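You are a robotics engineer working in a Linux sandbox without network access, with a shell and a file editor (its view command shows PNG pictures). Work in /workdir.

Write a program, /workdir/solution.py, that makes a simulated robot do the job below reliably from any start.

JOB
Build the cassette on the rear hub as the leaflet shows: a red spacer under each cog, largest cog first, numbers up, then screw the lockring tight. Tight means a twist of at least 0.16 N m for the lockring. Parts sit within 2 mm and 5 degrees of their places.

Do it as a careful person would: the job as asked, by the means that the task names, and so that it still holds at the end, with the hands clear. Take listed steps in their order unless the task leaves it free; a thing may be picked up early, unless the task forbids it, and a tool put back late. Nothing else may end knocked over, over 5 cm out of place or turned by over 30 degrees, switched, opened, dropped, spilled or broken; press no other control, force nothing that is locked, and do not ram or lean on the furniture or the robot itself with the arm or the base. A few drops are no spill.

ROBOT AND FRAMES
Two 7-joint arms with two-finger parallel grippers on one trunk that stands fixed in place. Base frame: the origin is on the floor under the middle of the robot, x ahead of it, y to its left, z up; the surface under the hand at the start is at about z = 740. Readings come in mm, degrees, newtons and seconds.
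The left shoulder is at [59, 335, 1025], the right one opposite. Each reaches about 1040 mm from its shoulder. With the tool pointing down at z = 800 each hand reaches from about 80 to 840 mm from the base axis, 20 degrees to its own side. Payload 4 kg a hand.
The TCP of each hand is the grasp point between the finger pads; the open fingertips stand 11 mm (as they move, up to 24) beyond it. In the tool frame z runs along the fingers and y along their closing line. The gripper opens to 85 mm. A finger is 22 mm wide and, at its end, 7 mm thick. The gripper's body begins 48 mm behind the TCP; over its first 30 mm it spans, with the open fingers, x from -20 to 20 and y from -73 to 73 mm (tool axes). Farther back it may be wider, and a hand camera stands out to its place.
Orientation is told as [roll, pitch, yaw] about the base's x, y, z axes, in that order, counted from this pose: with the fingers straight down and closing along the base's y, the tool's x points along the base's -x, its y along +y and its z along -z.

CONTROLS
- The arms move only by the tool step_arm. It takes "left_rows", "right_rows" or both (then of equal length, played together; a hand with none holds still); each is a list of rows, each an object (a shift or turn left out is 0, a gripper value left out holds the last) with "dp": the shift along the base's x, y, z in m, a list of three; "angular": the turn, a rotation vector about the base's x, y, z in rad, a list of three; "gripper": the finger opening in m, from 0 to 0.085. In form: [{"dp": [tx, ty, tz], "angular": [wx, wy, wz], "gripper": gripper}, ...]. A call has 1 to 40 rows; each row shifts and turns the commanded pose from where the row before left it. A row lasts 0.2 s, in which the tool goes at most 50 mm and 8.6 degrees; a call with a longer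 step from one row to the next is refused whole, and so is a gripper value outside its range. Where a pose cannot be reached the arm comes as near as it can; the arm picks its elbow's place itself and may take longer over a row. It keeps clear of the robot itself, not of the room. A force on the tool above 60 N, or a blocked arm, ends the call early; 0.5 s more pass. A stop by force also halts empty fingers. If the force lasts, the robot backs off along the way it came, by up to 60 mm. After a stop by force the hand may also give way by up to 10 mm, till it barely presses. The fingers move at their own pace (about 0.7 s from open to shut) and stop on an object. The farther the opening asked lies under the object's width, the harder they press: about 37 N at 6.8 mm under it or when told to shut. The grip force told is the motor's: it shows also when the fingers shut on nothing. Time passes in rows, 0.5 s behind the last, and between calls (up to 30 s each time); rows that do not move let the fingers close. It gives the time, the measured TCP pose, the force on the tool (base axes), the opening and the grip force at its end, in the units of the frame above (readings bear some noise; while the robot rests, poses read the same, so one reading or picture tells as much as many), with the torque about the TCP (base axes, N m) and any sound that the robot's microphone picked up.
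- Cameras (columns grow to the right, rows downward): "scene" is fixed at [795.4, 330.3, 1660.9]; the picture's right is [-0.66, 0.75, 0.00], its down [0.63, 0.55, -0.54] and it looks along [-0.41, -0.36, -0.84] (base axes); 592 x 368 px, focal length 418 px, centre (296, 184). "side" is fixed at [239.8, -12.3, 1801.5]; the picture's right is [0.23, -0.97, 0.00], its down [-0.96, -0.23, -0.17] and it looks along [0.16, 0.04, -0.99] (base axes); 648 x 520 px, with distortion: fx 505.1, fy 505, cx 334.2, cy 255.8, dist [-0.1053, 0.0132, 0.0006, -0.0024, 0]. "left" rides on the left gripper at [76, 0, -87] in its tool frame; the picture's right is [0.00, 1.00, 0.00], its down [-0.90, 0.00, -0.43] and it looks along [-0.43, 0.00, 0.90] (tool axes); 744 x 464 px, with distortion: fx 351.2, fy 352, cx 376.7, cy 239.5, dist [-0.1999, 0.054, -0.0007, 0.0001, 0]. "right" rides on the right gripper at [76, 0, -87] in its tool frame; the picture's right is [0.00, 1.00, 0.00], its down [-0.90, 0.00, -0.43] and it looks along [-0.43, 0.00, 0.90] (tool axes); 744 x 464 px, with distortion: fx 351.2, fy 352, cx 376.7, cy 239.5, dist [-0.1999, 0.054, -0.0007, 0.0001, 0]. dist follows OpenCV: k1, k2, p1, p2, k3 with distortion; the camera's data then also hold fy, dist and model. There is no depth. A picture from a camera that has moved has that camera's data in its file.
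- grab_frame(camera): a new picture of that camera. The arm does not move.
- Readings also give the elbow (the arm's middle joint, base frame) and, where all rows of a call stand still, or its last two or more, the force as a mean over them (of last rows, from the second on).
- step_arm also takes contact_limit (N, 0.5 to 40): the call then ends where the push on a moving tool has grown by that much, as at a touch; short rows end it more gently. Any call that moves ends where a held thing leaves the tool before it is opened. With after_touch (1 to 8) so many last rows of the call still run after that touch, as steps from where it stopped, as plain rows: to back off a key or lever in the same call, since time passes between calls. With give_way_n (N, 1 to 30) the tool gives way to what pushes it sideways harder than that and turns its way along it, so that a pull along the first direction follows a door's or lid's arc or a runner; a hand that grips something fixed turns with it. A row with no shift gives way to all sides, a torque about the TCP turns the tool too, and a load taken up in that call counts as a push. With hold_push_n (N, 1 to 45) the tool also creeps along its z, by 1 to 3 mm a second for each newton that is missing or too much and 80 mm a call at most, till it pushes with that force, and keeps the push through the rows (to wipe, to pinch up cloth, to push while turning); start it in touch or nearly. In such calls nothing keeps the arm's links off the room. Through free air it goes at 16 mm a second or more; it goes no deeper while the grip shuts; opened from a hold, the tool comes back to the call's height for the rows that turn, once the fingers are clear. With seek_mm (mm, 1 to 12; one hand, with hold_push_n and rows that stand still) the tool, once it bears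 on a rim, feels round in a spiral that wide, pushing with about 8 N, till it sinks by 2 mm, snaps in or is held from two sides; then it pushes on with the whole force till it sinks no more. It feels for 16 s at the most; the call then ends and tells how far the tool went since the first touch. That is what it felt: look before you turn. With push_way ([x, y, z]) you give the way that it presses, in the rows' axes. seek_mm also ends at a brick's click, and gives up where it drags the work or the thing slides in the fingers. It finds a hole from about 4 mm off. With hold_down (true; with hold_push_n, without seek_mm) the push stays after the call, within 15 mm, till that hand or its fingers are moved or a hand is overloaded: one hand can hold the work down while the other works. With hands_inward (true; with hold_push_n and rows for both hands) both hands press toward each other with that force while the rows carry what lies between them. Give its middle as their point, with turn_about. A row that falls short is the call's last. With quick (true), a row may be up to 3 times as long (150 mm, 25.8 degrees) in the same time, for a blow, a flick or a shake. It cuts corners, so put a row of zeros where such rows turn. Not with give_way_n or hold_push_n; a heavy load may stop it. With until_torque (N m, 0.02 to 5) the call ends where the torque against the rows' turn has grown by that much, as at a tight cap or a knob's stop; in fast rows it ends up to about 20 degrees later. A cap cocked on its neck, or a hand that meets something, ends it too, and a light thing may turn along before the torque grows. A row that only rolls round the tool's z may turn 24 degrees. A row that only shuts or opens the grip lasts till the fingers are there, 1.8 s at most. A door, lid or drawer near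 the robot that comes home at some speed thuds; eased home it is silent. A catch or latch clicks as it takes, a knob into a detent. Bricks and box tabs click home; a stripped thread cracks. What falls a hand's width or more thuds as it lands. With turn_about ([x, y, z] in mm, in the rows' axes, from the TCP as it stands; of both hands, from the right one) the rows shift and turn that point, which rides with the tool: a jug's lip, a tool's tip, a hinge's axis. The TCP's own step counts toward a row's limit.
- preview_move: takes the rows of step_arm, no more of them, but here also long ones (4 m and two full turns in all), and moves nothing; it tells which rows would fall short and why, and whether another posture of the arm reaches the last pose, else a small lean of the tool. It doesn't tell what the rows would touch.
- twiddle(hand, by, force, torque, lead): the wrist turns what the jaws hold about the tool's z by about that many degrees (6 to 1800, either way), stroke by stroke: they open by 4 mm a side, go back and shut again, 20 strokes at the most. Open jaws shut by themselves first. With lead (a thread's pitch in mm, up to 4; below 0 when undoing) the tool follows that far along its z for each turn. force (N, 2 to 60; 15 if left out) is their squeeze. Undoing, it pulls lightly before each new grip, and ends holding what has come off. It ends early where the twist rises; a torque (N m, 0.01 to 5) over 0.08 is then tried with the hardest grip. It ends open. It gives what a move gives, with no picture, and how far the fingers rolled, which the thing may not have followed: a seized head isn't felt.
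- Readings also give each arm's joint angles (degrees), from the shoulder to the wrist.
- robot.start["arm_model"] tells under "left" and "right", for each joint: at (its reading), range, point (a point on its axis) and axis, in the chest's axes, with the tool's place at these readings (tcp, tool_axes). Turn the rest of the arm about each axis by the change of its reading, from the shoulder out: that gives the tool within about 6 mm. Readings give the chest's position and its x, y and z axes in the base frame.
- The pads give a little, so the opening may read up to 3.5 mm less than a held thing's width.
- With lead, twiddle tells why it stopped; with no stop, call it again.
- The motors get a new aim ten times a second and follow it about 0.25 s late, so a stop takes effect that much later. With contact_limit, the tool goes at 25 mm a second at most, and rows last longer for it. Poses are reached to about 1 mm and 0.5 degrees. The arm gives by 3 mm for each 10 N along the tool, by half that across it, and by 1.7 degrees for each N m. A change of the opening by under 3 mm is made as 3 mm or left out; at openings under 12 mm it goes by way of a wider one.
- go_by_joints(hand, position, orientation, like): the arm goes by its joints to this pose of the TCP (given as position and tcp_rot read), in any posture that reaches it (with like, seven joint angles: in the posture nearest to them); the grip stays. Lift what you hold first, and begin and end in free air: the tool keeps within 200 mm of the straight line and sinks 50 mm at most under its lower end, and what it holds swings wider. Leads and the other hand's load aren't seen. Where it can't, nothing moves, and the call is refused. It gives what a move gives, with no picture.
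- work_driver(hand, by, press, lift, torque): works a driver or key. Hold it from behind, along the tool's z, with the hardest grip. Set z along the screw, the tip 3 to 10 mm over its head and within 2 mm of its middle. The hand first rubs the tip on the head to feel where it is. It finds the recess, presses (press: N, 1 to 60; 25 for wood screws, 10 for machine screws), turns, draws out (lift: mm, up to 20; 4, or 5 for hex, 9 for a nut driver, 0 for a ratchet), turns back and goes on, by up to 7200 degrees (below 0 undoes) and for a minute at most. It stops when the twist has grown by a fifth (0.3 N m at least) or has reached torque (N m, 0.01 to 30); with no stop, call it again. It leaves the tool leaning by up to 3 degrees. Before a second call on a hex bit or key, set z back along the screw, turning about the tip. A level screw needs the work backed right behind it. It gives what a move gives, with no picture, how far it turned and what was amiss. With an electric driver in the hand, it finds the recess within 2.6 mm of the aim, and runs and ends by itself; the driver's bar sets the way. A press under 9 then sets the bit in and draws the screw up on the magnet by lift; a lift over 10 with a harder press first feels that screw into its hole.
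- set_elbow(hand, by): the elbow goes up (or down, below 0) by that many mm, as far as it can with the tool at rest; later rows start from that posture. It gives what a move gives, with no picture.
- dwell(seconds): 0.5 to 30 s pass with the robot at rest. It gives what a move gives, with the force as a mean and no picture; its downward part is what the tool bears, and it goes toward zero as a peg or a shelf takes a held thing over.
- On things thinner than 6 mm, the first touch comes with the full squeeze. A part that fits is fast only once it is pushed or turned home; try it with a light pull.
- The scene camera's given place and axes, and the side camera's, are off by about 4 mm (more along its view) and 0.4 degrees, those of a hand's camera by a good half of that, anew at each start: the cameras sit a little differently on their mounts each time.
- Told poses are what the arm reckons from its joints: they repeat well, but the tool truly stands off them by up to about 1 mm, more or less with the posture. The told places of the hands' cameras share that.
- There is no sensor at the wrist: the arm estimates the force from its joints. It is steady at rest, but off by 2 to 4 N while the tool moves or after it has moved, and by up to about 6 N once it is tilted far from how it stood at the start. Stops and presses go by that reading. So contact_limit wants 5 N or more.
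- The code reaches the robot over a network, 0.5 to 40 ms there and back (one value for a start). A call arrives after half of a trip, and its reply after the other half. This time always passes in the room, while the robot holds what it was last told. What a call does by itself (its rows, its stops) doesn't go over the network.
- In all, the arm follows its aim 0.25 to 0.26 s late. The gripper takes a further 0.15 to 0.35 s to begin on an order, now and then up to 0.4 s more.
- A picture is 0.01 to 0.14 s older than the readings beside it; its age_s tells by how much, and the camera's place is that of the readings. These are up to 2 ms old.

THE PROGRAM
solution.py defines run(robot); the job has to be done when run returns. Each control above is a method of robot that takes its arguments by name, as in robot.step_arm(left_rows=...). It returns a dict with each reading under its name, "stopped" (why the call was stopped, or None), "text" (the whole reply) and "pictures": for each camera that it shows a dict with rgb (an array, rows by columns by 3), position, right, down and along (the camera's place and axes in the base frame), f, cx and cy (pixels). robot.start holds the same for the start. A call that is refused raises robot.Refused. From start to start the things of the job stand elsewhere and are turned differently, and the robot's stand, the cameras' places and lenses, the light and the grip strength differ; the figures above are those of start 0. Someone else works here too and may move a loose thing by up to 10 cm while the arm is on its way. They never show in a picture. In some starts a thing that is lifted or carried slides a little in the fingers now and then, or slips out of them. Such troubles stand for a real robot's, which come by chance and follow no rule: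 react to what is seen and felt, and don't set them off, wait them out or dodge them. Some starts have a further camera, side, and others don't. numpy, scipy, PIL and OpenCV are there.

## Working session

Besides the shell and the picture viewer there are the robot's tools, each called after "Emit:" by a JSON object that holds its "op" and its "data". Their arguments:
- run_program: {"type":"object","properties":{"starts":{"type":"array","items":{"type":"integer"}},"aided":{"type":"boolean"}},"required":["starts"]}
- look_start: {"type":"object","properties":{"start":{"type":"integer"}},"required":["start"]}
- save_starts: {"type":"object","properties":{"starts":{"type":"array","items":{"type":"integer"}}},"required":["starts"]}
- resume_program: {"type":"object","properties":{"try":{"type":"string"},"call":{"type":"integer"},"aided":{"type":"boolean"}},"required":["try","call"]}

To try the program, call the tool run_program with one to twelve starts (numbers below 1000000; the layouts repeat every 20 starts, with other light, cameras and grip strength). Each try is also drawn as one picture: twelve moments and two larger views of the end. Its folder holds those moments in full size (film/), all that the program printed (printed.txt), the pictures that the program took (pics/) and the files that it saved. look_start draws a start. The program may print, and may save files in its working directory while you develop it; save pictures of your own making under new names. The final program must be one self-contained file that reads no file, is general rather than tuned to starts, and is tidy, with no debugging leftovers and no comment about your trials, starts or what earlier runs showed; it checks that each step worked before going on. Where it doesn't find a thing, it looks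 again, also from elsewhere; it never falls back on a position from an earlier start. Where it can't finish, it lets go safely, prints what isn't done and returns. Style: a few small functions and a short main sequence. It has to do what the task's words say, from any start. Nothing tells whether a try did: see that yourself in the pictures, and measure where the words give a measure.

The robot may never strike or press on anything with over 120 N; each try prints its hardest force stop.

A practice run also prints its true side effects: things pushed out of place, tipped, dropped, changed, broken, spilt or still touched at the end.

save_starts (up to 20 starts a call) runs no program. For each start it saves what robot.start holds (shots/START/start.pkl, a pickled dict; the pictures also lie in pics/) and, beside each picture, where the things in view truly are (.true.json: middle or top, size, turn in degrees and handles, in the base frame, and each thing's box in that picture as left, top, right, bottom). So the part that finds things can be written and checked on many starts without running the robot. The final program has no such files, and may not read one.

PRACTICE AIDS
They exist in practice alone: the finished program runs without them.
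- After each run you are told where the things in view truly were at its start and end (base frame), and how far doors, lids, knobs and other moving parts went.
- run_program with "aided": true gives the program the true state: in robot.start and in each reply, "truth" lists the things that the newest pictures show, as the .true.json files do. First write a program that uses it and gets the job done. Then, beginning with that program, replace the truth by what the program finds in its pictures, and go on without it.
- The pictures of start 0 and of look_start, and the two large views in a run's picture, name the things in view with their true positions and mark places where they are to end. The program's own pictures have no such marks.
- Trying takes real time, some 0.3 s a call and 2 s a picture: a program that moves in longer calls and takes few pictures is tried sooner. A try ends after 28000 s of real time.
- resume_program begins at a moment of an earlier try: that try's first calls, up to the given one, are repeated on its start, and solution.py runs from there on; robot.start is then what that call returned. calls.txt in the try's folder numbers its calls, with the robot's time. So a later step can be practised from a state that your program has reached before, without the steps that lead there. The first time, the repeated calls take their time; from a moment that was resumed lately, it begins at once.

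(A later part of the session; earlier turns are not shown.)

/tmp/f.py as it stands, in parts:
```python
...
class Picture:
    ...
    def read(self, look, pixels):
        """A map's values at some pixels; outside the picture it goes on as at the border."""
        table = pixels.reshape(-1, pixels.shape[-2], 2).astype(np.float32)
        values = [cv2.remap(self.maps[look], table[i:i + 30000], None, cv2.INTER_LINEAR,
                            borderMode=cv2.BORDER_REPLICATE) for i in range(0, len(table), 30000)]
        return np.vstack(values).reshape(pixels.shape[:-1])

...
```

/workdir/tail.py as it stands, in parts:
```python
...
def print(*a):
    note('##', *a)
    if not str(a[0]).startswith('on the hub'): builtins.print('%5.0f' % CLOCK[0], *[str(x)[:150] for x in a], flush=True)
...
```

View /workdir/v/a.png

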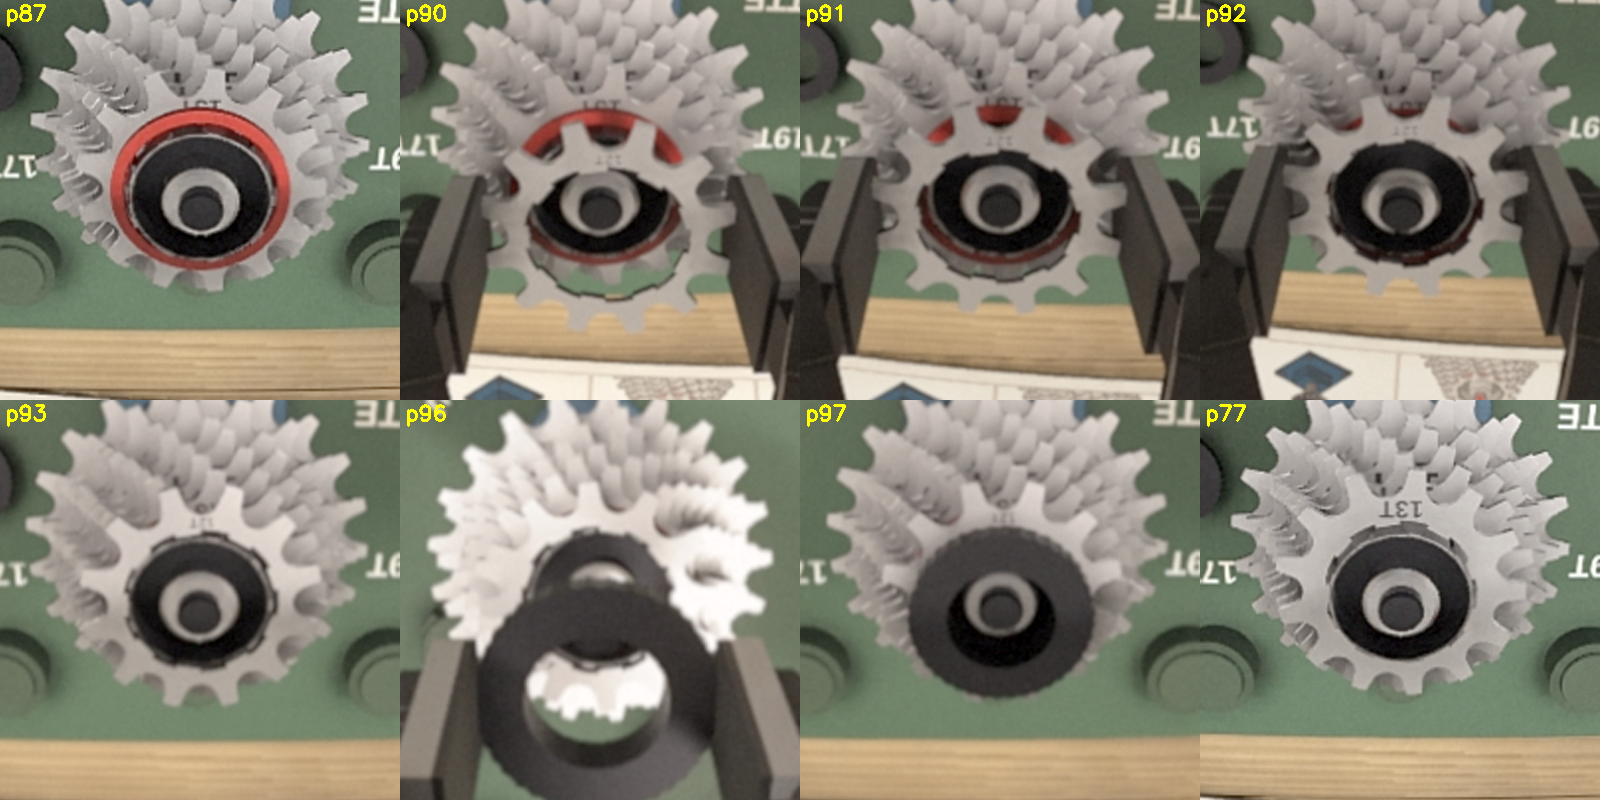

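```bash
cd /workdir && cat > st3.py <<'E'
import sys,glob,re,json,numpy as np
from collections import defaultdict
S=defaultdict(list)
for d in sorted(sum([glob.glob('runs/'+g) for g in sys.argv[1:]],[])):
    try: L=open(d+'/log.txt').read().split('\n')
    except: continue
    buf=[]
    for l in L:
        if ' on the hub: ' in l:
            name=l.split('on the hub: ')[1]
            se=[x for x in buf if ' seated ' in x]; pr=[x for x in buf if ' pressed ' in x]; aims=[x for x in buf if ' aim ' in x]
            m=re.search(r'seated (\[.*?\])/(\[.*?\]) (\S+)',se[-1])
            if m:
                p,r=json.loads(m[1]),json.loads(m[2]); S[name].append((np.hypot(*p[:2]),p[2],np.hypot(*r[:2]),abs(r[2]),float(m[3]),len(aims),len(pr)))
                if 'cog' in name and (np.hypot(*r[:2])>1.5 or abs(p[2])>1.5 or abs(r[2])>1.5): print('  odd',d,name,se[-1])
                if 'cog' not in name and (np.hypot(*r[:2])>4 or abs(p[2])>1.8): print('  odd',d,name,se[-1])
            if pr or not m: print('  pressed',d,name,[x[10:80] for x in se+pr])
            buf=[]
        else: buf.append(l)
np.set_printoptions(precision=2,suppress=True,linewidth=200)
for k,v in S.items():
    v=np.array(v); print('%-10s n%d xy max %.1f  z %.1f..%.1f (%.1f) tilt %.1f/%.1f yaw %.1f match>=%.2f aims'%(k,len(v),v[:,0].max(),v[:,1].min(),v[:,1].max(),v[:,1].mean(),np.median(v[:,2]),v[:,2].max(),v[:,3].max(),v[:,4].min()),np.bincount(v[:,5].astype(int)))
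E
python st3.py '05[4-9]*' '06*'
```

```text
  pressed runs/054_start300 19T cog ['seated None 0.12', 'seated None 0.13', 'seated [-0.1, 0.2, 1.2]/[0.1, 0.3, -0.4] 0.78', 'pressed -4.68 [-0.7, 0.5, 1.0]']
  odd runs/054_start300 spacer 5   516 p65 seated [0.5, 0.1, 6.1]/[-5.2, -0.9, 0.0] 0.64
  pressed runs/054_start300 spacer 5 ['seated [0.5, 0.1, 6.1]/[-5.2, -0.9, 0.0] 0.64', 'pressed -22.17 [-2.8, -0.5, 2.9]']
  odd runs/054_start300 spacer 6   592 p74 seated [0.5, -0.1, 5.0]/[4.9, 1.2, 0.1] 0.74
  pressed runs/054_start300 spacer 6 ['seated [0.5, -0.1, 5.0]/[4.9, 1.2, 0.1] 0.74', 'pressed -17.57 [-1.2, -0.2, -0.4]']
  odd runs/054_start308 21T cog   162 p23 seated [-0.3, 0.0, 0.7]/[0.3, 0.0, -2.2] 0.89
  odd runs/054_start308 spacer 2   208 p27 seated [0.0, -0.0, 3.2]/[1.7, -1.8, -0.0] 0.57
  pressed runs/054_start308 spacer 2 ['seated [0.0, -0.0, 3.2]/[1.7, -1.8, -0.0] 0.57', 'pressed -34.08 [-0.6, -1.5, 1.3]']
  odd runs/054_start310 spacer 2   228 p27 seated [0.2, -0.1, 8.6]/[-2.8, 1.9, -0.0] 0.6
  pressed runs/054_start310 spacer 2 ['seated [0.2, -0.1, 8.6]/[-2.8, 1.9, -0.0] 0.6', 'pressed -35.49 [-2.9, -0.8, 10.8]']
  odd runs/054_start310 17T cog   384 p44 seated [-0.2, 0.1, 1.6]/[0.0, -0.7, -0.1] 0.73
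  odd runs/054_start310 13T cog  1037 p113 seated [-0.4, -0.4, 0.5]/[0.4, -1.8, -0.3] 0.83
  odd runs/054_start311 spacer 3   342 p46 seated [-0.0, -0.0, 12.1]/[-0.5, -3.9, 0.0] 0.63
  pressed runs/054_start311 spacer 3 ['seated [0.0, -0.0, -0.1]/[-0.0, 0.0, -0.0] 0.03', 'seated [-0.0, -0.0, 12.1]/[-0.5, -3.9, 0.0] 0.63', 'pressed -30.27 [-0.8, 0.8, 3.2]']
  odd runs/054_start311 17T cog   390 p50 seated [-0.4, 0.0, 1.6]/[-0.1, -0.8, -0.1] 0.74
  odd runs/054_start311 spacer 6   565 p70 seated [0.2, -0.2, 3.7]/[3.6, 0.4, 0.0] 0.66
  pressed runs/054_start311 spacer 6 ['seated [0.2, -0.2, 3.7]/[3.6, 0.4, 0.0] 0.66', 'pressed -16.97 [0.4, 1.3, 2.5]']
  odd runs/054_start316 spacer 3   291 p36 seated [0.3, 0.0, 4.8]/[-5.3, -0.6, 0.0] 0.58
  pressed runs/054_start316 spacer 3 ['seated [0.3, 0.0, 4.8]/[-5.3, -0.6, 0.0] 0.58', 'pressed -30.38 [0.0, 0.7, 1.4]']
  odd runs/059_start316 21T cog   179 p24 seated [-0.3, -0.2, 0.7]/[-0.1, 0.1, -2.1] 0.9
  odd runs/059_start316 spacer 3   294 p36 seated [0.3, -0.0, 5.7]/[-3.8, -0.8, 0.0] 0.61
  pressed runs/059_start316 spacer 3 ['seated [0.3, -0.0, 5.7]/[-3.8, -0.8, 0.0] 0.61', 'pressed -30.48 [-2.7, 1.8, 3.4]']
  odd runs/060_start400 spacer 4   362 p43 seated [0.3, -0.1, 4.1]/[-2.5, 1.1, -0.0] 0.59
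  pressed runs/060_start400 spacer 4 ['seated [0.3, -0.1, 4.1]/[-2.5, 1.1, -0.0] 0.59', 'pressed -26.28 [1.2, 0.5, 2.0]']
  pressed runs/060_start400 16T cog ['seated None 0.16', 'seated None 0.15', 'seated [-0.4, 0.1, 0.6]/[0.1, -0.4, 1.1] 0.78', 'pressed -4.08 [0.8, -0.5, 0.6]']
  odd runs/060_start400 13T cog   672 p81 seated [-0.2, 0.2, 0.3]/[-0.3, -1.5, 0.1] 0.85
  pressed runs/060_start401 21T cog ['seated None 0.12', 'seated [-0.0, -0.2, 0.3]/[0.0, 0.1, 0.9] 0.89', 'pressed -4.27 [-2.5, 0.6, 1.2]']
  odd runs/060_start401 spacer 2   219 p29 seated [0.4, 0.0, 7.0]/[-4.2, 1.3, -0.0] 0.59
  pressed runs/060_start401 spacer 2 ['seated [0.4, 0.0, 7.0]/[-4.2, 1.3, -0.0] 0.59', 'pressed -35.27 [-2.2, 0.1, 1.7]']
  odd runs/060_start401 spacer 5   452 p59 seated [0.5, -0.2, 11.3]/[4.9, 0.2, 0.0] 0.82
  pressed runs/060_start401 spacer 5 ['seated [0.5, -0.2, 11.3]/[4.9, 0.2, 0.0] 0.82', 'pressed -21.87 [-1.5, -0.1, 1.7]']
  odd runs/060_start402 21T cog   150 p22 seated [-0.5, -0.1, 1.7]/[-0.0, 0.2, -0.4] 0.89
  odd runs/060_start402 spacer 3   281 p35 seated [0.1, -0.1, 2.9]/[-0.1, -2.8, 0.0] 0.59
  pressed runs/060_start402 spacer 3 ['seated [0.1, -0.1, 2.9]/[-0.1, -2.8, 0.0] 0.59', 'pressed -29.88 [0.4, -2.2, 2.0]']
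  odd runs/060_start403 21T cog   165 p23 seated [-0.5, -0.1, 0.8]/[0.1, 0.2, -2.2] 0.89
  odd runs/060_start405 spacer 3   297 p40 seated [0.3, -0.1, 6.4]/[-3.7, 0.7, -0.0] 0.59
  pressed runs/060_start405 spacer 3 ['seated [0.3, -0.1, 6.4]/[-3.7, 0.7, -0.0] 0.59', 'pressed -30.38 [1.2, -0.6, 1.7]']
  odd runs/060_start405 17T cog   341 p44 seated [-0.1, -0.4, 0.6]/[-0.3, -1.7, -0.1] 0.65
  odd runs/060_start405 spacer 6   507 p64 seated [0.3, -0.1, 4.8]/[5.6, 0.2, 0.0] 0.72
  pressed runs/060_start405 spacer 6 ['seated [0.3, -0.1, 4.8]/[5.6, 0.2, 0.0] 0.72', 'pressed -17.38 [0.9, -0.1, 3.9]']
  odd runs/060_start406 spacer 2   195 p26 seated [0.3, -0.1, 7.0]/[1.2, -2.0, -0.0] 0.59
  pressed runs/060_start406 spacer 2 ['seated [0.3, -0.1, 7.0]/[1.2, -2.0, -0.0] 0.59', 'pressed -35.48 [-1.4, 0.4, 9.7]']
  odd runs/060_start406 13T cog   585 p74 seated [-0.4, 0.0, 0.7]/[0.2, -1.7, -0.1] 0.86
  odd runs/060_start407 19T cog   296 p36 seated [-0.3, 0.0, 0.7]/[0.0, 0.3, -2.0] 0.77
  odd runs/060_start407 spacer 7   587 p74 seated [-0.0, -0.2, 4.4]/[0.0, -10.5, -0.0] 0.92
  pressed runs/060_start407 spacer 7 ['seated [-0.0, -0.2, 4.4]/[0.0, -10.5, -0.0] 0.92', 'pressed -12.97 [-0.1, -0.5, 0.4]']
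  odd runs/060_start408 spacer 3   295 p39 seated [0.2, 0.0, 5.7]/[-2.6, -2.1, 0.0] 0.59
  pressed runs/060_start408 spacer 3 ['seated [0.2, 0.0, 5.7]/[-2.6, -2.1, 0.0] 0.59', 'pressed -30.38 [-0.1, 0.9, 1.9]']
  odd runs/060_start408 13T cog   593 p78 seated [-0.4, 0.2, 0.1]/[0.3, -1.6, -0.1] 0.87
  odd runs/061_start409 21T cog   164 p24 seated [-0.3, -0.0, 0.5]/[0.1, 0.3, -2.1] 0.89
  odd runs/061_start410 spacer 1   136 p18 seated [-0.2, -0.0, 3.5]/[-0.3, 1.0, -0.0] 0.54
  pressed runs/061_start410 spacer 1 ['seated [-0.2, -0.0, 3.5]/[-0.3, 1.0, -0.0] 0.54', 'pressed -39.39 [-0.3, 0.3, 6.5]']
  odd runs/061_start410 21T cog   197 p23 seated [-0.8, 0.3, 2.0]/[0.1, -0.2, -0.6] 0.89
  pressed runs/061_start410 21T cog ['seated [-0.8, 0.3, 2.0]/[0.1, -0.2, -0.6] 0.89', 'pressed -37.49 [-3.1, -0.7, 7.7]']
  odd runs/061_start410 spacer 3   326 p35 seated [-0.1, -0.1, 6.5]/[0.5, 1.6, 0.0] 0.58
  pressed runs/061_start410 spacer 3 ['seated [-0.1, -0.1, 6.5]/[0.5, 1.6, 0.0] 0.58', 'pressed -30.09 [0.6, 2.1, 3.6]']
  odd runs/061_start410 16T cog   436 p47 seated [-0.4, -0.1, 1.7]/[-0.2, -0.8, -0.8] 0.81
  odd runs/061_start410 13T cog   646 p73 seated [-0.5, 0.2, 0.8]/[0.2, -1.5, 0.3] 0.87
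  odd runs/061_start411 21T cog   178 p23 seated [-0.3, -0.1, 0.4]/[0.1, 0.1, -2.1] 0.9
  odd runs/061_start411 19T cog   250 p31 seated [-0.5, 0.0, 1.3]/[-0.0, -0.3, -2.4] 0.78
  odd runs/061_start415 spacer 4   359 p43 seated [0.4, -0.2, 4.1]/[2.6, -0.6, -0.0] 0.6
  pressed runs/061_start415 spacer 4 ['seated [0.4, -0.2, 4.1]/[2.6, -0.6, -0.0] 0.6', 'pressed -25.88 [0.1, -2.3, 0.7]']
  odd runs/061_start415 12T cog   665 p85 seated [0.0, 0.8, 0.8]/[-4.0, -2.1, -0.0] 0.96
  odd runs/061_start416 spacer 2   226 p30 seated [0.2, 0.0, 6.2]/[-2.3, -1.9, 0.0] 0.6
  pressed runs/061_start416 spacer 2 ['seated [0.2, 0.0, 6.2]/[-2.3, -1.9, 0.0] 0.6', 'pressed -34.78 [-2.6, -1.6, 10.7]']
  odd runs/061_start416 spacer 4   385 p46 seated [0.1, 0.0, 2.6]/[-2.1, -2.7, 0.0] 0.61
  pressed runs/061_start416 spacer 4 ['seated [0.1, 0.0, 2.6]/[-2.1, -2.7, 0.0] 0.61', 'pressed -25.48 [-0.7, -2.8, 2.0]']
  odd runs/061_start416 13T cog   655 p76 seated [-0.4, -0.3, 0.3]/[0.4, -1.6, -0.0] 0.84
  odd runs/061_start417 21T cog   172 p24 seated [-0.9, 0.0, 1.4]/[0.1, 0.1, -2.3] 0.89
  odd runs/061_start417 spacer 2   216 p28 seated [0.3, -0.1, 5.8]/[0.5, 1.0, 0.0] 0.58
  pressed runs/061_start417 spacer 2 ['seated [0.3, -0.1, 5.8]/[0.5, 1.0, 0.0] 0.58', 'pressed -35.08 [1.3, 1.4, 2.1]']
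  odd runs/061_start419 19T cog   340 p45 seated [-0.3, -0.1, 1.8]/[0.1, -0.1, 0.1] 0.78
  odd runs/061_start419 17T cog   417 p53 seated [-0.4, 0.1, 1.1]/[0.1, -0.2, -1.7] 0.77
  odd runs/061_start422 spacer 2   198 p26 seated [0.3, -0.1, 8.0]/[-2.6, 1.9, -0.0] 0.58
  pressed runs/061_start422 spacer 2 ['seated [0.3, -0.1, 8.0]/[-2.6, 1.9, -0.0] 0.58', 'pressed -34.39 [-0.6, -1.2, 1.4]']
  odd runs/061_start433 spacer 3   339 p41 seated [0.1, -0.1, 6.5]/[1.8, -1.6, -0.0] 0.59
  pressed runs/061_start433 spacer 3 ['seated [0.1, -0.1, 6.5]/[1.8, -1.6, -0.0] 0.59', 'pressed -30.58 [1.4, -0.7, 1.5]']
  odd runs/068_start2733 spacer 2   218 p27 seated [0.1, 0.1, 5.3]/[-4.3, -0.2, 0.0] 0.57
  pressed runs/068_start2733 spacer 2 ['seated [0.1, 0.1, 5.3]/[-4.3, -0.2, 0.0] 0.57', 'pressed -35.38 [-3.1, -1.4, 9.8]']
  odd runs/068_start2733 17T cog   355 p40 seated [-0.4, 0.2, 1.2]/[0.3, -1.5, -0.1] 0.7
  odd runs/068_start2733 spacer 4   388 p44 seated [0.1, 0.1, 4.4]/[-4.2, 0.1, -0.0] 0.58
  pressed runs/068_start2733 spacer 4 ['seated [0.1, 0.1, 4.4]/[-4.2, 0.1, -0.0] 0.58', 'pressed -26.28 [-0.2, -1.4, 0.7]']
  odd runs/068_start2733 spacer 6   543 p60 seated [0.3, -0.0, 3.1]/[-4.2, 2.0, -0.1] 0.65
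  pressed runs/068_start2733 spacer 6 ['seated [0.3, -0.0, 3.1]/[-4.2, 2.0, -0.1] 0.65', 'pressed -17.38 [0.6, -1.1, 1.0]']
  odd runs/068_start2733 13T cog   646 p74 seated [-0.3, 0.2, 1.1]/[0.0, -1.6, 0.4] 0.92
  odd runs/068_start2754 spacer 2   263 p32 seated [0.3, -0.0, 3.0]/[1.0, -1.4, -0.0] 0.57
  pressed runs/068_start2754 spacer 2 ['seated [0.3, -0.0, 3.0]/[1.0, -1.4, -0.0] 0.57', 'pressed -35.28 [-1.6, -0.8, 9.9]']
  odd runs/068_start2754 17T cog   382 p44 seated [-0.2, 0.2, 1.8]/[0.9, -1.2, -0.3] 0.72
  odd runs/068_start2775 19T cog   247 p32 seated [-0.6, 0.0, 1.1]/[0.0, -0.4, -1.6] 0.76
  odd runs/068_start2838 21T cog   167 p24 seated [-0.3, -0.2, 0.5]/[-0.0, -0.0, -2.2] 0.89
  odd runs/068_start2859 12T cog   705 p93 seated [-0.4, 0.5, 0.8]/[-1.9, -4.4, 0.1] 0.88
  odd runs/068_start2869 21T cog   177 p27 seated [-0.5, 0.2, 1.7]/[0.1, -0.0, -0.1] 0.88
  odd runs/068_start2869 19T cog   258 p36 seated [-0.6, -0.2, 1.3]/[-0.0, -0.5, -1.6] 0.75
  odd runs/068_start2869 spacer 4   368 p48 seated [0.3, 0.0, 4.9]/[-2.9, 1.1, -0.0] 0.6
  pressed runs/068_start2869 spacer 4 ['seated [0.3, 0.0, 4.9]/[-2.9, 1.1, -0.0] 0.6', 'pressed -26.29 [-0.3, 0.3, 2.9]']
  odd runs/068_start2882 19T cog   234 p31 seated [-0.3, 0.1, 1.6]/[0.0, -0.0, -0.4] 0.74
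  odd runs/068_start2882 spacer 7   554 p71 seated [0.0, 0.3, 4.2]/[-5.0, -7.6, 0.3] 0.94
  pressed runs/068_start2882 spacer 7 ['seated [0.0, 0.3, 4.2]/[-5.0, -7.6, 0.3] 0.94', 'pressed -12.48 [1.5, 0.4, 4.5]']
  odd runs/068_start2882 13T cog   612 p77 seated [-0.3, -0.2, 0.4]/[0.2, -1.7, 0.0] 0.86
  odd runs/068_start2904 spacer 5   427 p53 seated [0.2, -0.1, 6.2]/[3.8, -1.5, -0.1] 0.65
  pressed runs/068_start2904 spacer 5 ['seated [0.2, -0.1, 6.2]/[3.8, -1.5, -0.1] 0.65', 'pressed -21.38 [0.4, -0.6, 1.7]']
  odd runs/068_start2904 spacer 6   508 p62 seated [0.3, 0.0, 3.3]/[-4.6, -0.2, 0.0] 0.67
  pressed runs/068_start2904 spacer 6 ['seated [0.3, 0.0, 3.3]/[-4.6, -0.2, 0.0] 0.67', 'pressed -17.58 [0.4, -0.4, 4.3]']
  odd runs/068_start2904 13T cog   607 p76 seated [-0.3, 0.1, 0.4]/[0.1, -1.6, -0.1] 0.86
spacer 1   n48 xy max 0.2  z -0.2..3.5 (0.4) tilt 1.2/1.7 yaw 0.0 match>=0.45 aims [ 0 48]
21T cog    n44 xy max 0.9  z -0.1..2.0 (0.9) tilt 0.2/0.4 yaw 2.3 match>=0.88 aims [ 0 36  8]
spacer 2   n43 xy max 0.4  z 0.0..8.6 (1.8) tilt 1.8/4.4 yaw 0.0 match>=0.57 aims [ 0 43]
19T cog    n42 xy max 0.9  z 0.2..1.8 (1.0) tilt 0.3/0.7 yaw 2.4 match>=0.70 aims [ 0 41  1]
spacer 3   n40 xy max 0.4  z -0.1..12.1 (1.7) tilt 1.8/5.3 yaw 0.0 match>=0.57 aims [ 0 39  0  1]
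17T cog    n40 xy max 0.6  z 0.2..1.8 (1.0) tilt 0.7/1.7 yaw 1.7 match>=0.65 aims [ 0 40]
spacer 4   n40 xy max 0.4  z 0.1..4.9 (1.0) tilt 2.0/4.2 yaw 0.0 match>=0.57 aims [ 0 40]
16T cog    n40 xy max 0.7  z 0.1..1.7 (0.8) tilt 0.6/1.2 yaw 1.3 match>=0.68 aims [ 0 38  2]
spacer 5   n40 xy max 0.5  z -0.1..11.3 (0.9) tilt 1.7/5.3 yaw 0.1 match>=0.58 aims [ 0 40]
15T cog    n40 xy max 0.6  z -0.4..1.1 (0.2) tilt 0.4/0.9 yaw 0.8 match>=0.70 aims [ 0 39  1]
spacer 6   n40 xy max 0.5  z -0.3..5.0 (0.7) tilt 1.5/5.6 yaw 0.1 match>=0.61 aims [ 0 40]
14T cog    n40 xy max 0.6  z -0.8..1.3 (0.4) tilt 0.6/1.1 yaw 0.7 match>=0.75 aims [ 0 39  1]
spacer 7   n40 xy max 0.6  z -0.2..4.4 (0.3) tilt 1.1/10.5 yaw 0.3 match>=0.67 aims [ 0 40]
13T cog    n39 xy max 0.6  z -0.2..1.2 (0.5) tilt 1.2/1.8 yaw 0.7 match>=0.83 aims [ 0 37  2]
spacer 8   n39 xy max 0.6  z -0.3..0.5 (-0.0) tilt 1.3/3.1 yaw 0.0 match>=0.79 aims [ 0 37  2]
12T cog    n39 xy max 0.8  z -1.2..0.8 (-0.3) tilt 0.5/4.8 yaw 0.7 match>=0.78 aims [ 0 38  1]
lockring   n39 xy max 0.3  z -0.7..0.1 (-0.3) tilt 0.3/0.8 yaw 0.0 match>=0.66 aims [ 0 39]
```

```bash
cd /workdir && for r in runs/05[4-9]* runs/06*; do [ -f $r/log.txt ] && awk -v r=$r '/on the hub: spacer 1/{f=1} /on the hub: 21T/{f=0; print r, s} f&&/ (aim|seen|down) /{x=$0; sub(/^ *[0-9]+ p[0-9]+ /,"",x); s=s " | " x}' $r/log.txt; done | cut -c6-330 | sed 's/, /,/g'
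```

```text
054_start300  | aim [0.8,0.4,-2.7]/[0.2,-0.4,0.5] | seen 1.65 [-0.6,-0.1,-5.9]/[1.4,-2.2,0.1] | down 1.65 [-0.6,-0.1,-5.9]/[1.4,-2.2,0.1]
054_start302  | aim [-0.7,0.4,-3.5]/[0.1,0.1,-0.2] | seen 6.95 [-0.2,0.5,-11.1]/[-0.1,-0.5,-0.2] | down 32.85 [0.2,-0.0,-37.0]/[-0.1,-0.5,-0.2]
054_start304  | aim [-0.1,0.3,-2.7]/[-0.3,0.2,0.1] | seen 7.03 [-0.5,-0.4,-11.2]/[0.5,-0.1,-0.1] | down 32.73 [-0.5,-0.6,-36.9]/[0.5,-0.1,-0.1]
054_start307  | aim [0.6,0.0,-3.4]/[0.0,0.3,0.0] | seen 6.68 [-0.5,-0.4,-10.9]/[0.3,-0.0,0.2] | down 32.88 [-0.3,-0.3,-37.1]/[0.3,-0.0,0.2]
054_start308  | aim [0.1,-0.3,-3.4]/[-0.0,-0.1,-0.2] | seen 0.19 [-0.3,-0.5,-4.4]/[0.7,-0.2,0.5] | aim [-0.7,0.5,-3.9]/[0.0,0.4,0.5] | seen 6.17 [0.3,0.1,-10.4]/[-0.3,0.9,-0.1] | down 32.3 [0.2,0.3,-36.5]/[-0.3,0.8,-0.1]
054_start310  | aim [-1.0,-0.3,-2.6]/[0.0,-0.4,-0.1] | seen 7.57 [0.3,0.3,-11.8]/[-0.3,0.1,-0.1] | down 33.47 [0.3,0.6,-37.7]/[-0.3,0.1,-0.1]
054_start311  | aim [-0.4,0.7,-3.6]/[0.1,-0.2,-0.2] | seen 7.11 [0.0,-0.3,-11.3]/[-0.0,0.3,0.2] | down 32.61 [-0.2,-0.6,-36.8]/[-0.1,0.3,0.2]
054_start316  | aim [0.5,0.4,-2.9]/[-0.0,-0.3,0.2] | seen 5.91 [-0.5,-0.3,-10.1]/[0.5,0.1,0.2] | down 33.28 [-0.6,-0.4,-37.5]/[0.5,0.2,0.2]
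059_start300  | aim [-0.0,-0.5,-2.3]/[0.4,-0.1,-0.3] | seen 6.74 [0.1,-0.1,-10.9]/[0.1,-0.4,0.2] | down 33.54 [0.0,-0.4,-37.7]/[0.1,-0.4,0.2]
059_start302  | aim [-0.1,0.4,-3.5]/[0.1,0.1,-0.1] | seen 6.8 [-0.4,0.3,-11.0]/[0.1,0.0,-0.2] | down 33.23 [-0.1,0.4,-37.4]/[0.2,-0.0,-0.2]
059_start316  | aim [-0.0,0.6,-2.4]/[0.1,-0.1,0.0] | seen 6.87 [-0.4,-0.1,-11.1]/[-0.1,0.3,-0.4] | down 33.21 [-0.5,-0.0,-37.4]/[-0.0,0.2,-0.4]
060_start400  | aim [-0.0,0.5,-2.7]/[0.1,0.0,0.3] | seen 6.36 [0.1,-0.3,-10.6]/[0.3,-0.2,-0.2] | down 32.96 [-0.2,0.1,-37.2]/[0.3,-0.2,-0.2]
060_start401  | aim [-0.1,-0.5,-2.7]/[0.2,0.1,-0.0] | seen 1.36 [0.2,-0.7,-5.6]/[0.6,-0.1,0.8] | down 1.36 [0.2,-0.7,-5.6]/[0.6,-0.1,0.8]
060_start402  | aim [-0.4,-0.3,-3.0]/[0.3,-0.2,0.4] | seen 6.76 [-0.6,0.1,-11.0]/[-0.3,0.2,-0.2] | down 32.29 [-0.6,-0.0,-36.5]/[-0.2,0.1,-0.2]
060_start403  | aim [-0.6,0.8,-2.8]/[0.3,-0.1,-0.4] | seen 5.04 [0.0,-0.4,-9.2]/[-0.1,-0.3,-0.0] | down 32.88 [0.1,-0.4,-37.1]/[-0.1,-0.5,-0.1]
060_start404  | aim [0.9,-0.1,-3.6]/[0.2,-0.2,-0.2] | seen 7.64 [0.0,0.3,-11.8]/[-0.2,1.3,-0.1] | down 33.34 [-0.3,0.2,-37.5]/[-0.2,1.3,-0.1]
060_start405  | aim [-0.8,-1.0,-4.1]/[-0.0,0.0,0.2] | seen 0.62 [0.3,-0.4,-4.8]/[0.4,0.0,0.3] | aim [-0.8,0.8,-3.7]/[0.0,0.3,-0.2] | seen 1.84 [0.6,-0.4,-6.0]/[2.6,-0.3,1.3] | down 1.84 [0.6,-0.4,-6.0]/[2.6,-0.3,1.3]
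060_start406  | aim [0.5,-0.1,-2.5]/[-0.1,0.3,0.1] | seen 6.7 [0.3,0.1,-10.9]/[-1.5,2.1,0.0] | down 32.3 [0.4,-0.0,-36.5]/[-1.5,2.1,0.0]
060_start407  | aim [-0.5,0.5,-2.9]/[0.2,-0.2,-0.0] | seen 7.07 [0.6,-0.1,-11.3]/[0.1,0.2,-0.1] | down 33.67 [0.5,-0.2,-37.9]/[-0.0,0.1,-0.1]
060_start408  | aim [-0.7,-0.6,-2.4]/[-0.0,-0.3,-0.3] | seen 7.68 [0.4,0.3,-11.9]/[0.1,-0.2,0.2] | down 33.14 [0.1,0.1,-37.3]/[0.0,-0.1,0.1]
060_start414  | aim [-0.8,-0.8,-3.0]/[0.0,-0.1,-0.0] | seen 6.49 [-0.1,0.2,-10.7]/[-0.1,-0.3,-0.1] | down 32.79 [0.2,0.4,-37.0]/[-0.1,-0.3,-0.1]
061_start409  | aim [0.7,0.3,-3.4]/[-0.1,-0.0,0.4] | seen 6.58 [-0.8,-0.0,-10.8]/[0.4,0.0,-0.0] | down 33.68 [-0.5,-0.5,-37.9]/[0.4,0.0,-0.0]
061_start410  | aim [-0.2,-0.9,-2.6]/[0.2,-0.3,0.0] | seen 7.63 [-0.5,-0.0,-11.8]/[0.0,-0.0,-0.0] | down 32.63 [-0.4,0.3,-36.8]/[0.0,-0.0,-0.0]
061_start411  | aim [-0.4,0.5,-2.9]/[0.3,0.3,-0.0] | seen 6.23 [-0.4,-0.1,-10.4]/[-0.0,-0.2,-0.0] | down 32.83 [-0.4,-0.1,-37.0]/[-0.0,-0.2,-0.0]
061_start412  | aim [-0.2,-0.5,-1.9]/[0.2,0.1,0.1] | seen 0.15 [-0.6,-0.2,-4.3]/[-0.2,-0.2,0.1] | aim [0.5,0.1,-3.2]/[0.4,-0.1,0.1] | seen 7.17 [-0.5,0.4,-11.4]/[-0.0,0.4,-0.4] | down 33.87 [-0.4,0.3,-38.1]/[-0.0,0.4,-0.4]
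061_start413  | aim [-0.0,-0.2,-2.5]/[-0.1,-0.2,0.1] | seen 7.37 [-0.4,0.7,-11.6]/[-0.1,0.2,-0.0] | down 33.57 [-0.1,0.3,-37.8]/[-0.1,0.2,-0.0]
061_start415  | aim [-0.2,-0.9,-2.6]/[0.1,-0.5,0.2] | seen -0.67 [-0.4,-0.5,-3.5]/[-0.2,0.1,0.1] | aim [0.3,-0.2,-2.3]/[0.1,0.1,0.3] | seen 7.81 [-0.0,-0.0,-12.0]/[-0.2,-0.4,-0.2] | down 32.71 [-0.1,0.3,-36.9]/[-0.2,-0.4,-0.2]
061_start416  | aim [0.9,0.4,-2.8]/[0.1,0.1,-0.0] | seen 6.58 [-0.3,0.5,-10.8]/[-3.4,6.8,-0.2] | aim [-0.4,-1.0,-3.4]/[-0.2,0.2,0.2] | seen 6.72 [-0.4,0.3,-10.9]/[0.6,0.1,-0.2] | down 33.12 [-0.3,0.2,-37.3]/[0.5,0.0,-0.2]
061_start417  | aim [-0.8,-0.0,-3.8]/[-0.1,0.2,0.1] | seen 6.22 [-0.2,0.0,-10.4]/[0.4,0.1,0.1] | down 31.52 [-0.1,-0.4,-35.7]/[0.4,0.1,0.1]
061_start418  | aim [0.7,-0.0,-2.7]/[0.2,-0.5,0.3] | seen 7.43 [-0.9,-0.4,-11.6]/[-0.2,1.0,-0.0] | down 32.73 [-0.8,-0.4,-36.9]/[-0.2,1.0,-0.0]
061_start419  | aim [-0.2,-0.7,-2.2]/[-0.0,0.1,0.1] | seen 6.87 [-0.6,0.4,-11.1]/[0.3,-0.3,0.2] | down 33.17 [-0.0,0.6,-37.4]/[0.3,-0.3,0.2]
061_start422  | aim [0.3,0.4,-2.2]/[-0.1,-0.3,0.1] | seen 6.51 [0.2,0.5,-10.7]/[0.1,0.0,0.1] | down 32.94 [0.2,0.3,-37.1]/[0.2,0.0,0.1]
061_start433  | aim [0.7,-0.2,-2.6]/[0.0,-0.2,0.1] | seen 0.43 [0.8,-0.1,-4.6]/[0.3,0.4,0.1] | aim [-0.2,-0.3,-2.4]/[0.3,-0.1,0.1] | seen 7.38 [0.1,-0.5,-11.6]/[-0.1,0.2,-0.3] | down 32.94 [0.3,-0.5,-37.1]/[-0.1,0.1,-0.3]
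068_start2712  | aim [-0.4,-0.0,-2.8]/[-0.2,0.1,-0.2] | seen 5.36 [-0.4,-0.3,-9.6]/[-0.3,0.1,0.2] | down 33.16 [-0.2,-0.3,-37.4]/[-0.3,0.1,0.2]
068_start2733  | aim [0.4,0.1,-2.8]/[0.3,0.3,0.1] | seen 6.14 [-0.0,0.3,-10.3]/[0.6,-0.8,0.1] | down 32.94 [-0.2,0.3,-37.1]/[0.6,-0.8,0.1]
068_start2754  | aim [-0.5,0.0,-2.9]/[-0.3,-0.2,0.1] | seen 6.76 [-0.0,0.0,-11.0]/[0.5,-0.2,-0.1] | down 32.93 [0.2,0.2,-37.1]/[0.4,-0.2,-0.1]
068_start2775  | aim [0.1,-0.6,-3.2]/[0.3,0.2,-0.2] | seen -0.68 [0.6,-0.0,-3.5]/[-2.2,4.8,-0.3] | aim [-0.8,-0.1,-2.0]/[-0.3,0.3,-0.1] | seen 7.3 [-0.5,-0.4,-11.5]/[-0.4,-0.5,0.4] | down 32.5 [-0.4,-0.8,-36.7]/[-0.4,-0.5,0.4]
068_start2796  | aim [-0.6,-0.4,-2.6]/[0.1,0.4,-0.2] | seen 7.56 [0.8,-0.4,-11.8]/[-0.1,-0.0,0.3] | down 32.86 [0.7,-0.7,-37.1]/[-0.1,-0.0,0.3]
068_start2838  | aim [0.8,1.2,-2.6]/[0.1,-0.0,-0.1] | seen 6.59 [-0.1,-0.2,-10.8]/[0.6,-0.4,-0.1] | down 33.06 [0.2,0.1,-37.3]/[0.6,-0.3,-0.1]
068_start2859  | aim [0.3,1.0,-2.4]/[0.0,-0.2,-0.1] | seen 7.76 [-0.3,-0.5,-12.0]/[-0.5,0.9,-0.0] | down 32.2 [0.1,0.1,-36.4]/[-0.5,0.9,-0.1]
068_start2869  | aim [-0.3,0.5,-2.9]/[-0.0,0.3,-0.4] | seen 6.35 [-0.5,0.2,-10.5]/[-2.6,7.0,-0.3] | aim [-0.6,-0.0,-2.8]/[-0.1,0.0,-0.1] | seen 6.74 [-0.5,0.2,-10.9]/[-0.1,-0.4,-0.1] | down 31.74 [-0.5,-0.0,-35.9]/[-0.1,-0.4,-0.1]
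068_start2882  | aim [-0.2,0.0,-3.0]/[0.1,0.2,-0.1] | seen 6.39 [0.5,0.2,-10.6]/[0.2,-0.4,0.2] | down 32.99 [0.6,0.3,-37.2]/[0.2,-0.4,0.2]
068_start2904  | aim [0.1,0.6,-3.1]/[-0.1,0.2,0.3] | seen 6.56 [0.2,0.4,-10.8]/[0.0,-0.0,-0.2] | down 32.76 [0.1,0.4,-37.0]/[0.0,-0.0,-0.2]
068_start2926  | aim [0.3,0.1,-2.9]/[-0.1,0.3,0.2] | seen 6.89 [-0.2,0.2,-11.1]/[-0.2,-0.1,-0.3] | down 33.49 [-0.5,0.3,-37.7]/[-0.2,-0.1,-0.3]
```

```bash
cd /workdir && cat mkres.py ed.py; cat xdrop.py | head -40; cp -r src src_068
```

```text
# usage: mkres.py RUN x.py  -> solution.py whose _run gets a Bench calibrated as in RUN
import sys,subprocess
exec(open('dv.py').read())
R=Run(sys.argv[1]+'*')
t='''
def resumed(robot):
    robot.start=dict(robot.start); robot.start['arm_model']={s:{'point':[0,[59,335*g,0]]} for s,g in (('left',1),('right',-1))}
    bench=Bench(robot)
    for h in bench.hands: h.hub=np.array(%r[h.side]); h.mount_error=np.array(%r[h.side])
    return bench
'''%({k:v.round(5).tolist() for k,v in R.hub.items()},{k:v.round(6).tolist() for k,v in R.mount.items()})
open('tail.py','w').write(open('dev.py').read()+t+open(sys.argv[2]).read()); subprocess.call(['./build.sh','tail.py'])
def sub(f,*pairs):
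    f=__import__('glob').glob('/workdir/src/'+f+'_*.py')[0] if len(f)==1 else f
    s=open(f).read()
    for a,b in zip(pairs[::2],pairs[1::2]):
        assert s.count(a)==1,(f,s.count(a),a); s=s.replace(a,b)
    open(f,'w').write(s)
def between(f,a,b,new):
    f=__import__('glob').glob('/workdir/src/'+f+'_*.py')[0]
    s=open(f).read(); i=s.index(a); j=s.index(b,i) if b else len(s)
    open(f,'w').write(s[:i]+new+s[j:])

import random
_pick, _play = pick, Hand.play
DROP = {'rows': None}; DONE = set()
def pick(bench, part):
    DROP['rows'] = None
    if part.name not in DONE:
        DONE.add(part.name); rnd = random.Random(str(bench.robot.start['left_position']) + part.name + SALT)
        if rnd.random() < (.4 if part.teeth else .0): DROP['rows'] = rnd.randint(4, 26)
    return _pick(bench, part)
def play(self, rows, **options):
    if self.load is not None and DROP['rows'] is not None and not options:
        if len(rows) > DROP['rows']:
            gap = self.reading('finger_gap')
            rows = [dict(r) for r in rows[:DROP['rows'] + 3]]; rows[DROP['rows']]['gripper'] = (min(85, gap + 5) if gap < 85.5 else 30) / 1000
            DROP['rows'] = None; self.load = None; _play(self, rows + [{}] * 6)
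            raise Trouble('DROPPED at %s' % np.round((self.pose - self.hub)[:3, 3]))
        DROP['rows'] -= len(rows)
    return _play(self, rows, **options)
Hand.play = play
SALT = 'a'
def tighten(bench): pass
```

```bash
cd /workdir && awk '/on the hub: 12T/{f=1} f' runs/068_start2796/log.txt | grep -v -E " (cap|number) " | cut -c1-170 | head -32; awk '/on the hub: 19T/{f=1} /on the hub: spacer 3/{f=0} f' runs/068_start2796/log.txt | grep -v -E " (cap|number) " | cut -c1-170; grep -h "examine lockring" runs/05[4-9]*/log.txt runs/06*/log.txt | awk '{print $7}' | cut -d']' -f1 | sort -n | tr '\n' ' '
```

```text
  880 p113 ## on the hub: 12T cog
  883 p113 plan left [663.8, 1.3, 771.2]/[0.9, -10.0, -159.9] width 39.7 firm True cost 23.74
  891 p115 examine lockring [662.0, -0.0, 754.9]/[-0.0, -0.0, 0.2] 0.89 [0.8994159698486328, 0.8681201934814453]
  891 p115 plan left [663.5, 2.6, 769.9]/[-0.0, 10.0, 60.2] width 39.7 firm True cost 24.66
  903 p115 picked [664.6, 2.8, 774.6]/[-0.1, 9.7, 60.5] 46.4 [-2.4, 1.2, 4.1]
  904 p115 ## lockring: the grasp missed
  908 p116 seated [0.1, 0.3, -0.4]/[3.3, 5.8, 0.2] 0.26
  920 p119 found lockring [661.2, -0.4, 756.3]/[-0.1, -0.3, 0.0] 0.86
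  920 p119 plan left [663.9, 0.6, 771.2]/[0.2, -9.7, -160.0] width 39.7 firm True cost 26.82
  930 p121 examine lockring [661.9, -0.1, 754.7]/[-0.0, -0.0, 0.2] 0.9 [0.9123059511184692, 0.8797563910484314]
  930 p121 plan left [663.4, 2.5, 769.6]/[-0.0, 10.0, 60.2] width 39.7 firm True cost 26.79
  942 p121 picked [663.6, 2.3, 774.6]/[-0.2, 10.2, 60.1] 47.2 [-0.6, 1.4, 1.1]
  943 p121 ## lockring: the grasp missed
  947 p122 seated [0.1, 0.3, -0.5]/[2.0, 6.0, 0.1] 0.23
  959 p125 found lockring [661.3, -0.4, 755.7]/[-0.8, 0.1, -0.3] 0.86
  962 p125 plan right [663.6, -2.1, 770.7]/[-0.7, 9.6, -40.4] width 39.7 firm True cost 26.14
  967 p127 examine lockring [661.4, 0.3, 756.0]/[0.0, 0.0, -0.1] 0.88 [0.8521344661712646, 0.8981200456619263]
  967 p127 plan right [662.9, -2.3, 770.9]/[0.0, 10.0, -60.1] width 39.7 firm True cost 27.83
  976 p127 picked [664.0, -1.9, 774.8]/[0.3, 9.8, -60.1] 46.7 [0.2, -1.2, 6.8]
  977 p127 ## lockring: the grasp missed
  981 p128 seated [0.2, 0.3, -0.0]/[2.1, 7.2, 0.1] 0.23
  996 p131 found lockring [661.2, -0.8, 755.5]/[-0.2, -0.5, 0.2] 0.85
  996 p131 plan left [663.8, 0.3, 770.4]/[0.4, -9.6, -159.8] width 39.7 firm True cost 26.39
 1006 p133 examine lockring [661.9, 0.2, 754.8]/[-0.0, -0.0, 0.3] 0.87 [0.8636888265609741, 0.8894522190093994]
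 1006 p133 plan left [664.7, 1.2, 769.7]/[0.0, -10.0, -159.7] width 39.7 firm True cost 26.97
 1013 p133 picked [665.9, 2.0, 770.1]/[-0.1, -10.1, -159.8] 39.7 [-0.6, 0.7, 0.1]
 1018 p134 load [-1.8, -0.2, -1.5]/[-0.1, 1.3, -0.0] 0.93
 1025 p134 aim [0.2, 0.3, 5.2]/[-0.0, 0.2, -0.1]
 1027 p134 down 0.98 [0.1, -0.2, 3.0]/[-0.1, 0.1, -0.1]
 1037 p135 seated [0.1, 0.0, -0.4]/[-0.1, -0.6, 0.0] 0.71
 1037 p135 ## on the hub: lockring
 1114 p135 twiddle None [575.5, 0.2, 912.2]/[-0.1, -0.6, -22.8] 58.9
  329 p42 ## on the hub: 19T cog
  329 p42 plan left [420.8, 208.2, 767.6]/[1.4, 0.9, 20.5] width 40.7 firm True cost 3.93
  333 p44 examine spacer 3 [423.8, 207.2, 758.0]/[-0.0, 0.0, 0.5] 0.84 [0.7463371157646179, 0.9135734438896179]
  333 p44 plan left [423.8, 207.2, 769.8]/[-0.0, 0.0, 0.5] width 40.7 firm True cost 4.27
  343 p44 picked [423.9, 207.2, 770.2]/[0.1, -0.0, 0.7] 40.8 [-0.6, 2.1, 2.1]
  352 p45 load [-0.9, 0.3, 1.1]/[-0.3, 1.6, 0.0] 0.95
  355 p45 aim [-0.5, -0.3, -1.9]/[-0.1, -0.2, -0.1]
  358 p45 depth 3.63 [-1.9, 1.0, 1.8] tips False
  358 p46 load [0.8, 0.1, -0.8]/[-0.1, 18.1, 0.2] 0.63
  358 p46 seen 3.98 [1.0, -0.1, -7.4]/[0.0, 18.3, 0.1]
  363 p47 load [0.1, 0.1, -0.6]/[0.3, -2.3, 0.2] 0.8
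  366 p47 aim [-1.2, 0.2, -2.0]/[0.1, 0.0, -0.4]
  368 p47 depth 4.55 [-3.8, 0.1, 4.5] tips False
  368 p48 load [0.9, -0.2, 2.2]/[0.3, 6.5, 0.0] 0.34
  368 p48 ## spacer 3: it is not seen in the fingers
  368 p48 plan left [420.4, 206.7, 770.0]/[0.1, -17.3, -0.2] width 40.8 firm False cost 2.81
  386 p49 seated [0.0, -0.0, 0.2]/[-0.0, -0.0, 0.0] 0.02
  410 p54 found spacer 3 [425.2, 207.9, 755.3]/[0.5, -0.4, -0.1] 0.74
  410 p54 plan left [425.1, 207.8, 767.2]/[-0.5, 0.4, 179.9] width 40.7 firm True cost 5.42
  418 p56 examine spacer 3 [424.5, 207.6, 758.5]/[-0.0, -0.0, 1.0] 0.83 [0.7086401581764221, 0.8908879160881042]
  418 p56 plan left [424.5, 207.6, 770.3]/[-0.0, 0.0, 161.0] width 40.7 firm True cost 4.55
  428 p56 picked [424.5, 206.6, 770.3]/[-0.2, -0.0, 161.4] 40.8 [-2.5, 0.0, 0.6]
  437 p57 load [-0.3, -1.1, 0.3]/[0.5, -1.3, 0.3] 0.93
  440 p57 aim [0.8, 0.7, -1.9]/[-0.1, 0.0, 0.3]
  442 p57 depth 5.8 [1.6, -0.6, 2.0] tips False
  445 p57 down 19.19 [0.0, -0.2, -22.6]/[0.1, 0.1, -0.2]
  454 p58 seated [0.2, -0.2, 0.7]/[-0.1, -0.4, 0.0] 0.58
752.1 752.3 752.4 753.3 753.6 753.7 753.7 753.9 754.0 754.2 754.3 754.4 754.4 754.6 754.6 754.6 754.7 754.8 754.9 754.9 754.9 754.9 755.0 755.0 755.2 755.3 755.4 755.9 756.0 756.0 757.5 757.8 757.8 758.0 758.1 758.1 758.2 758.6 758.6 758.9 759.0 759.4 759.5 759.6 
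```

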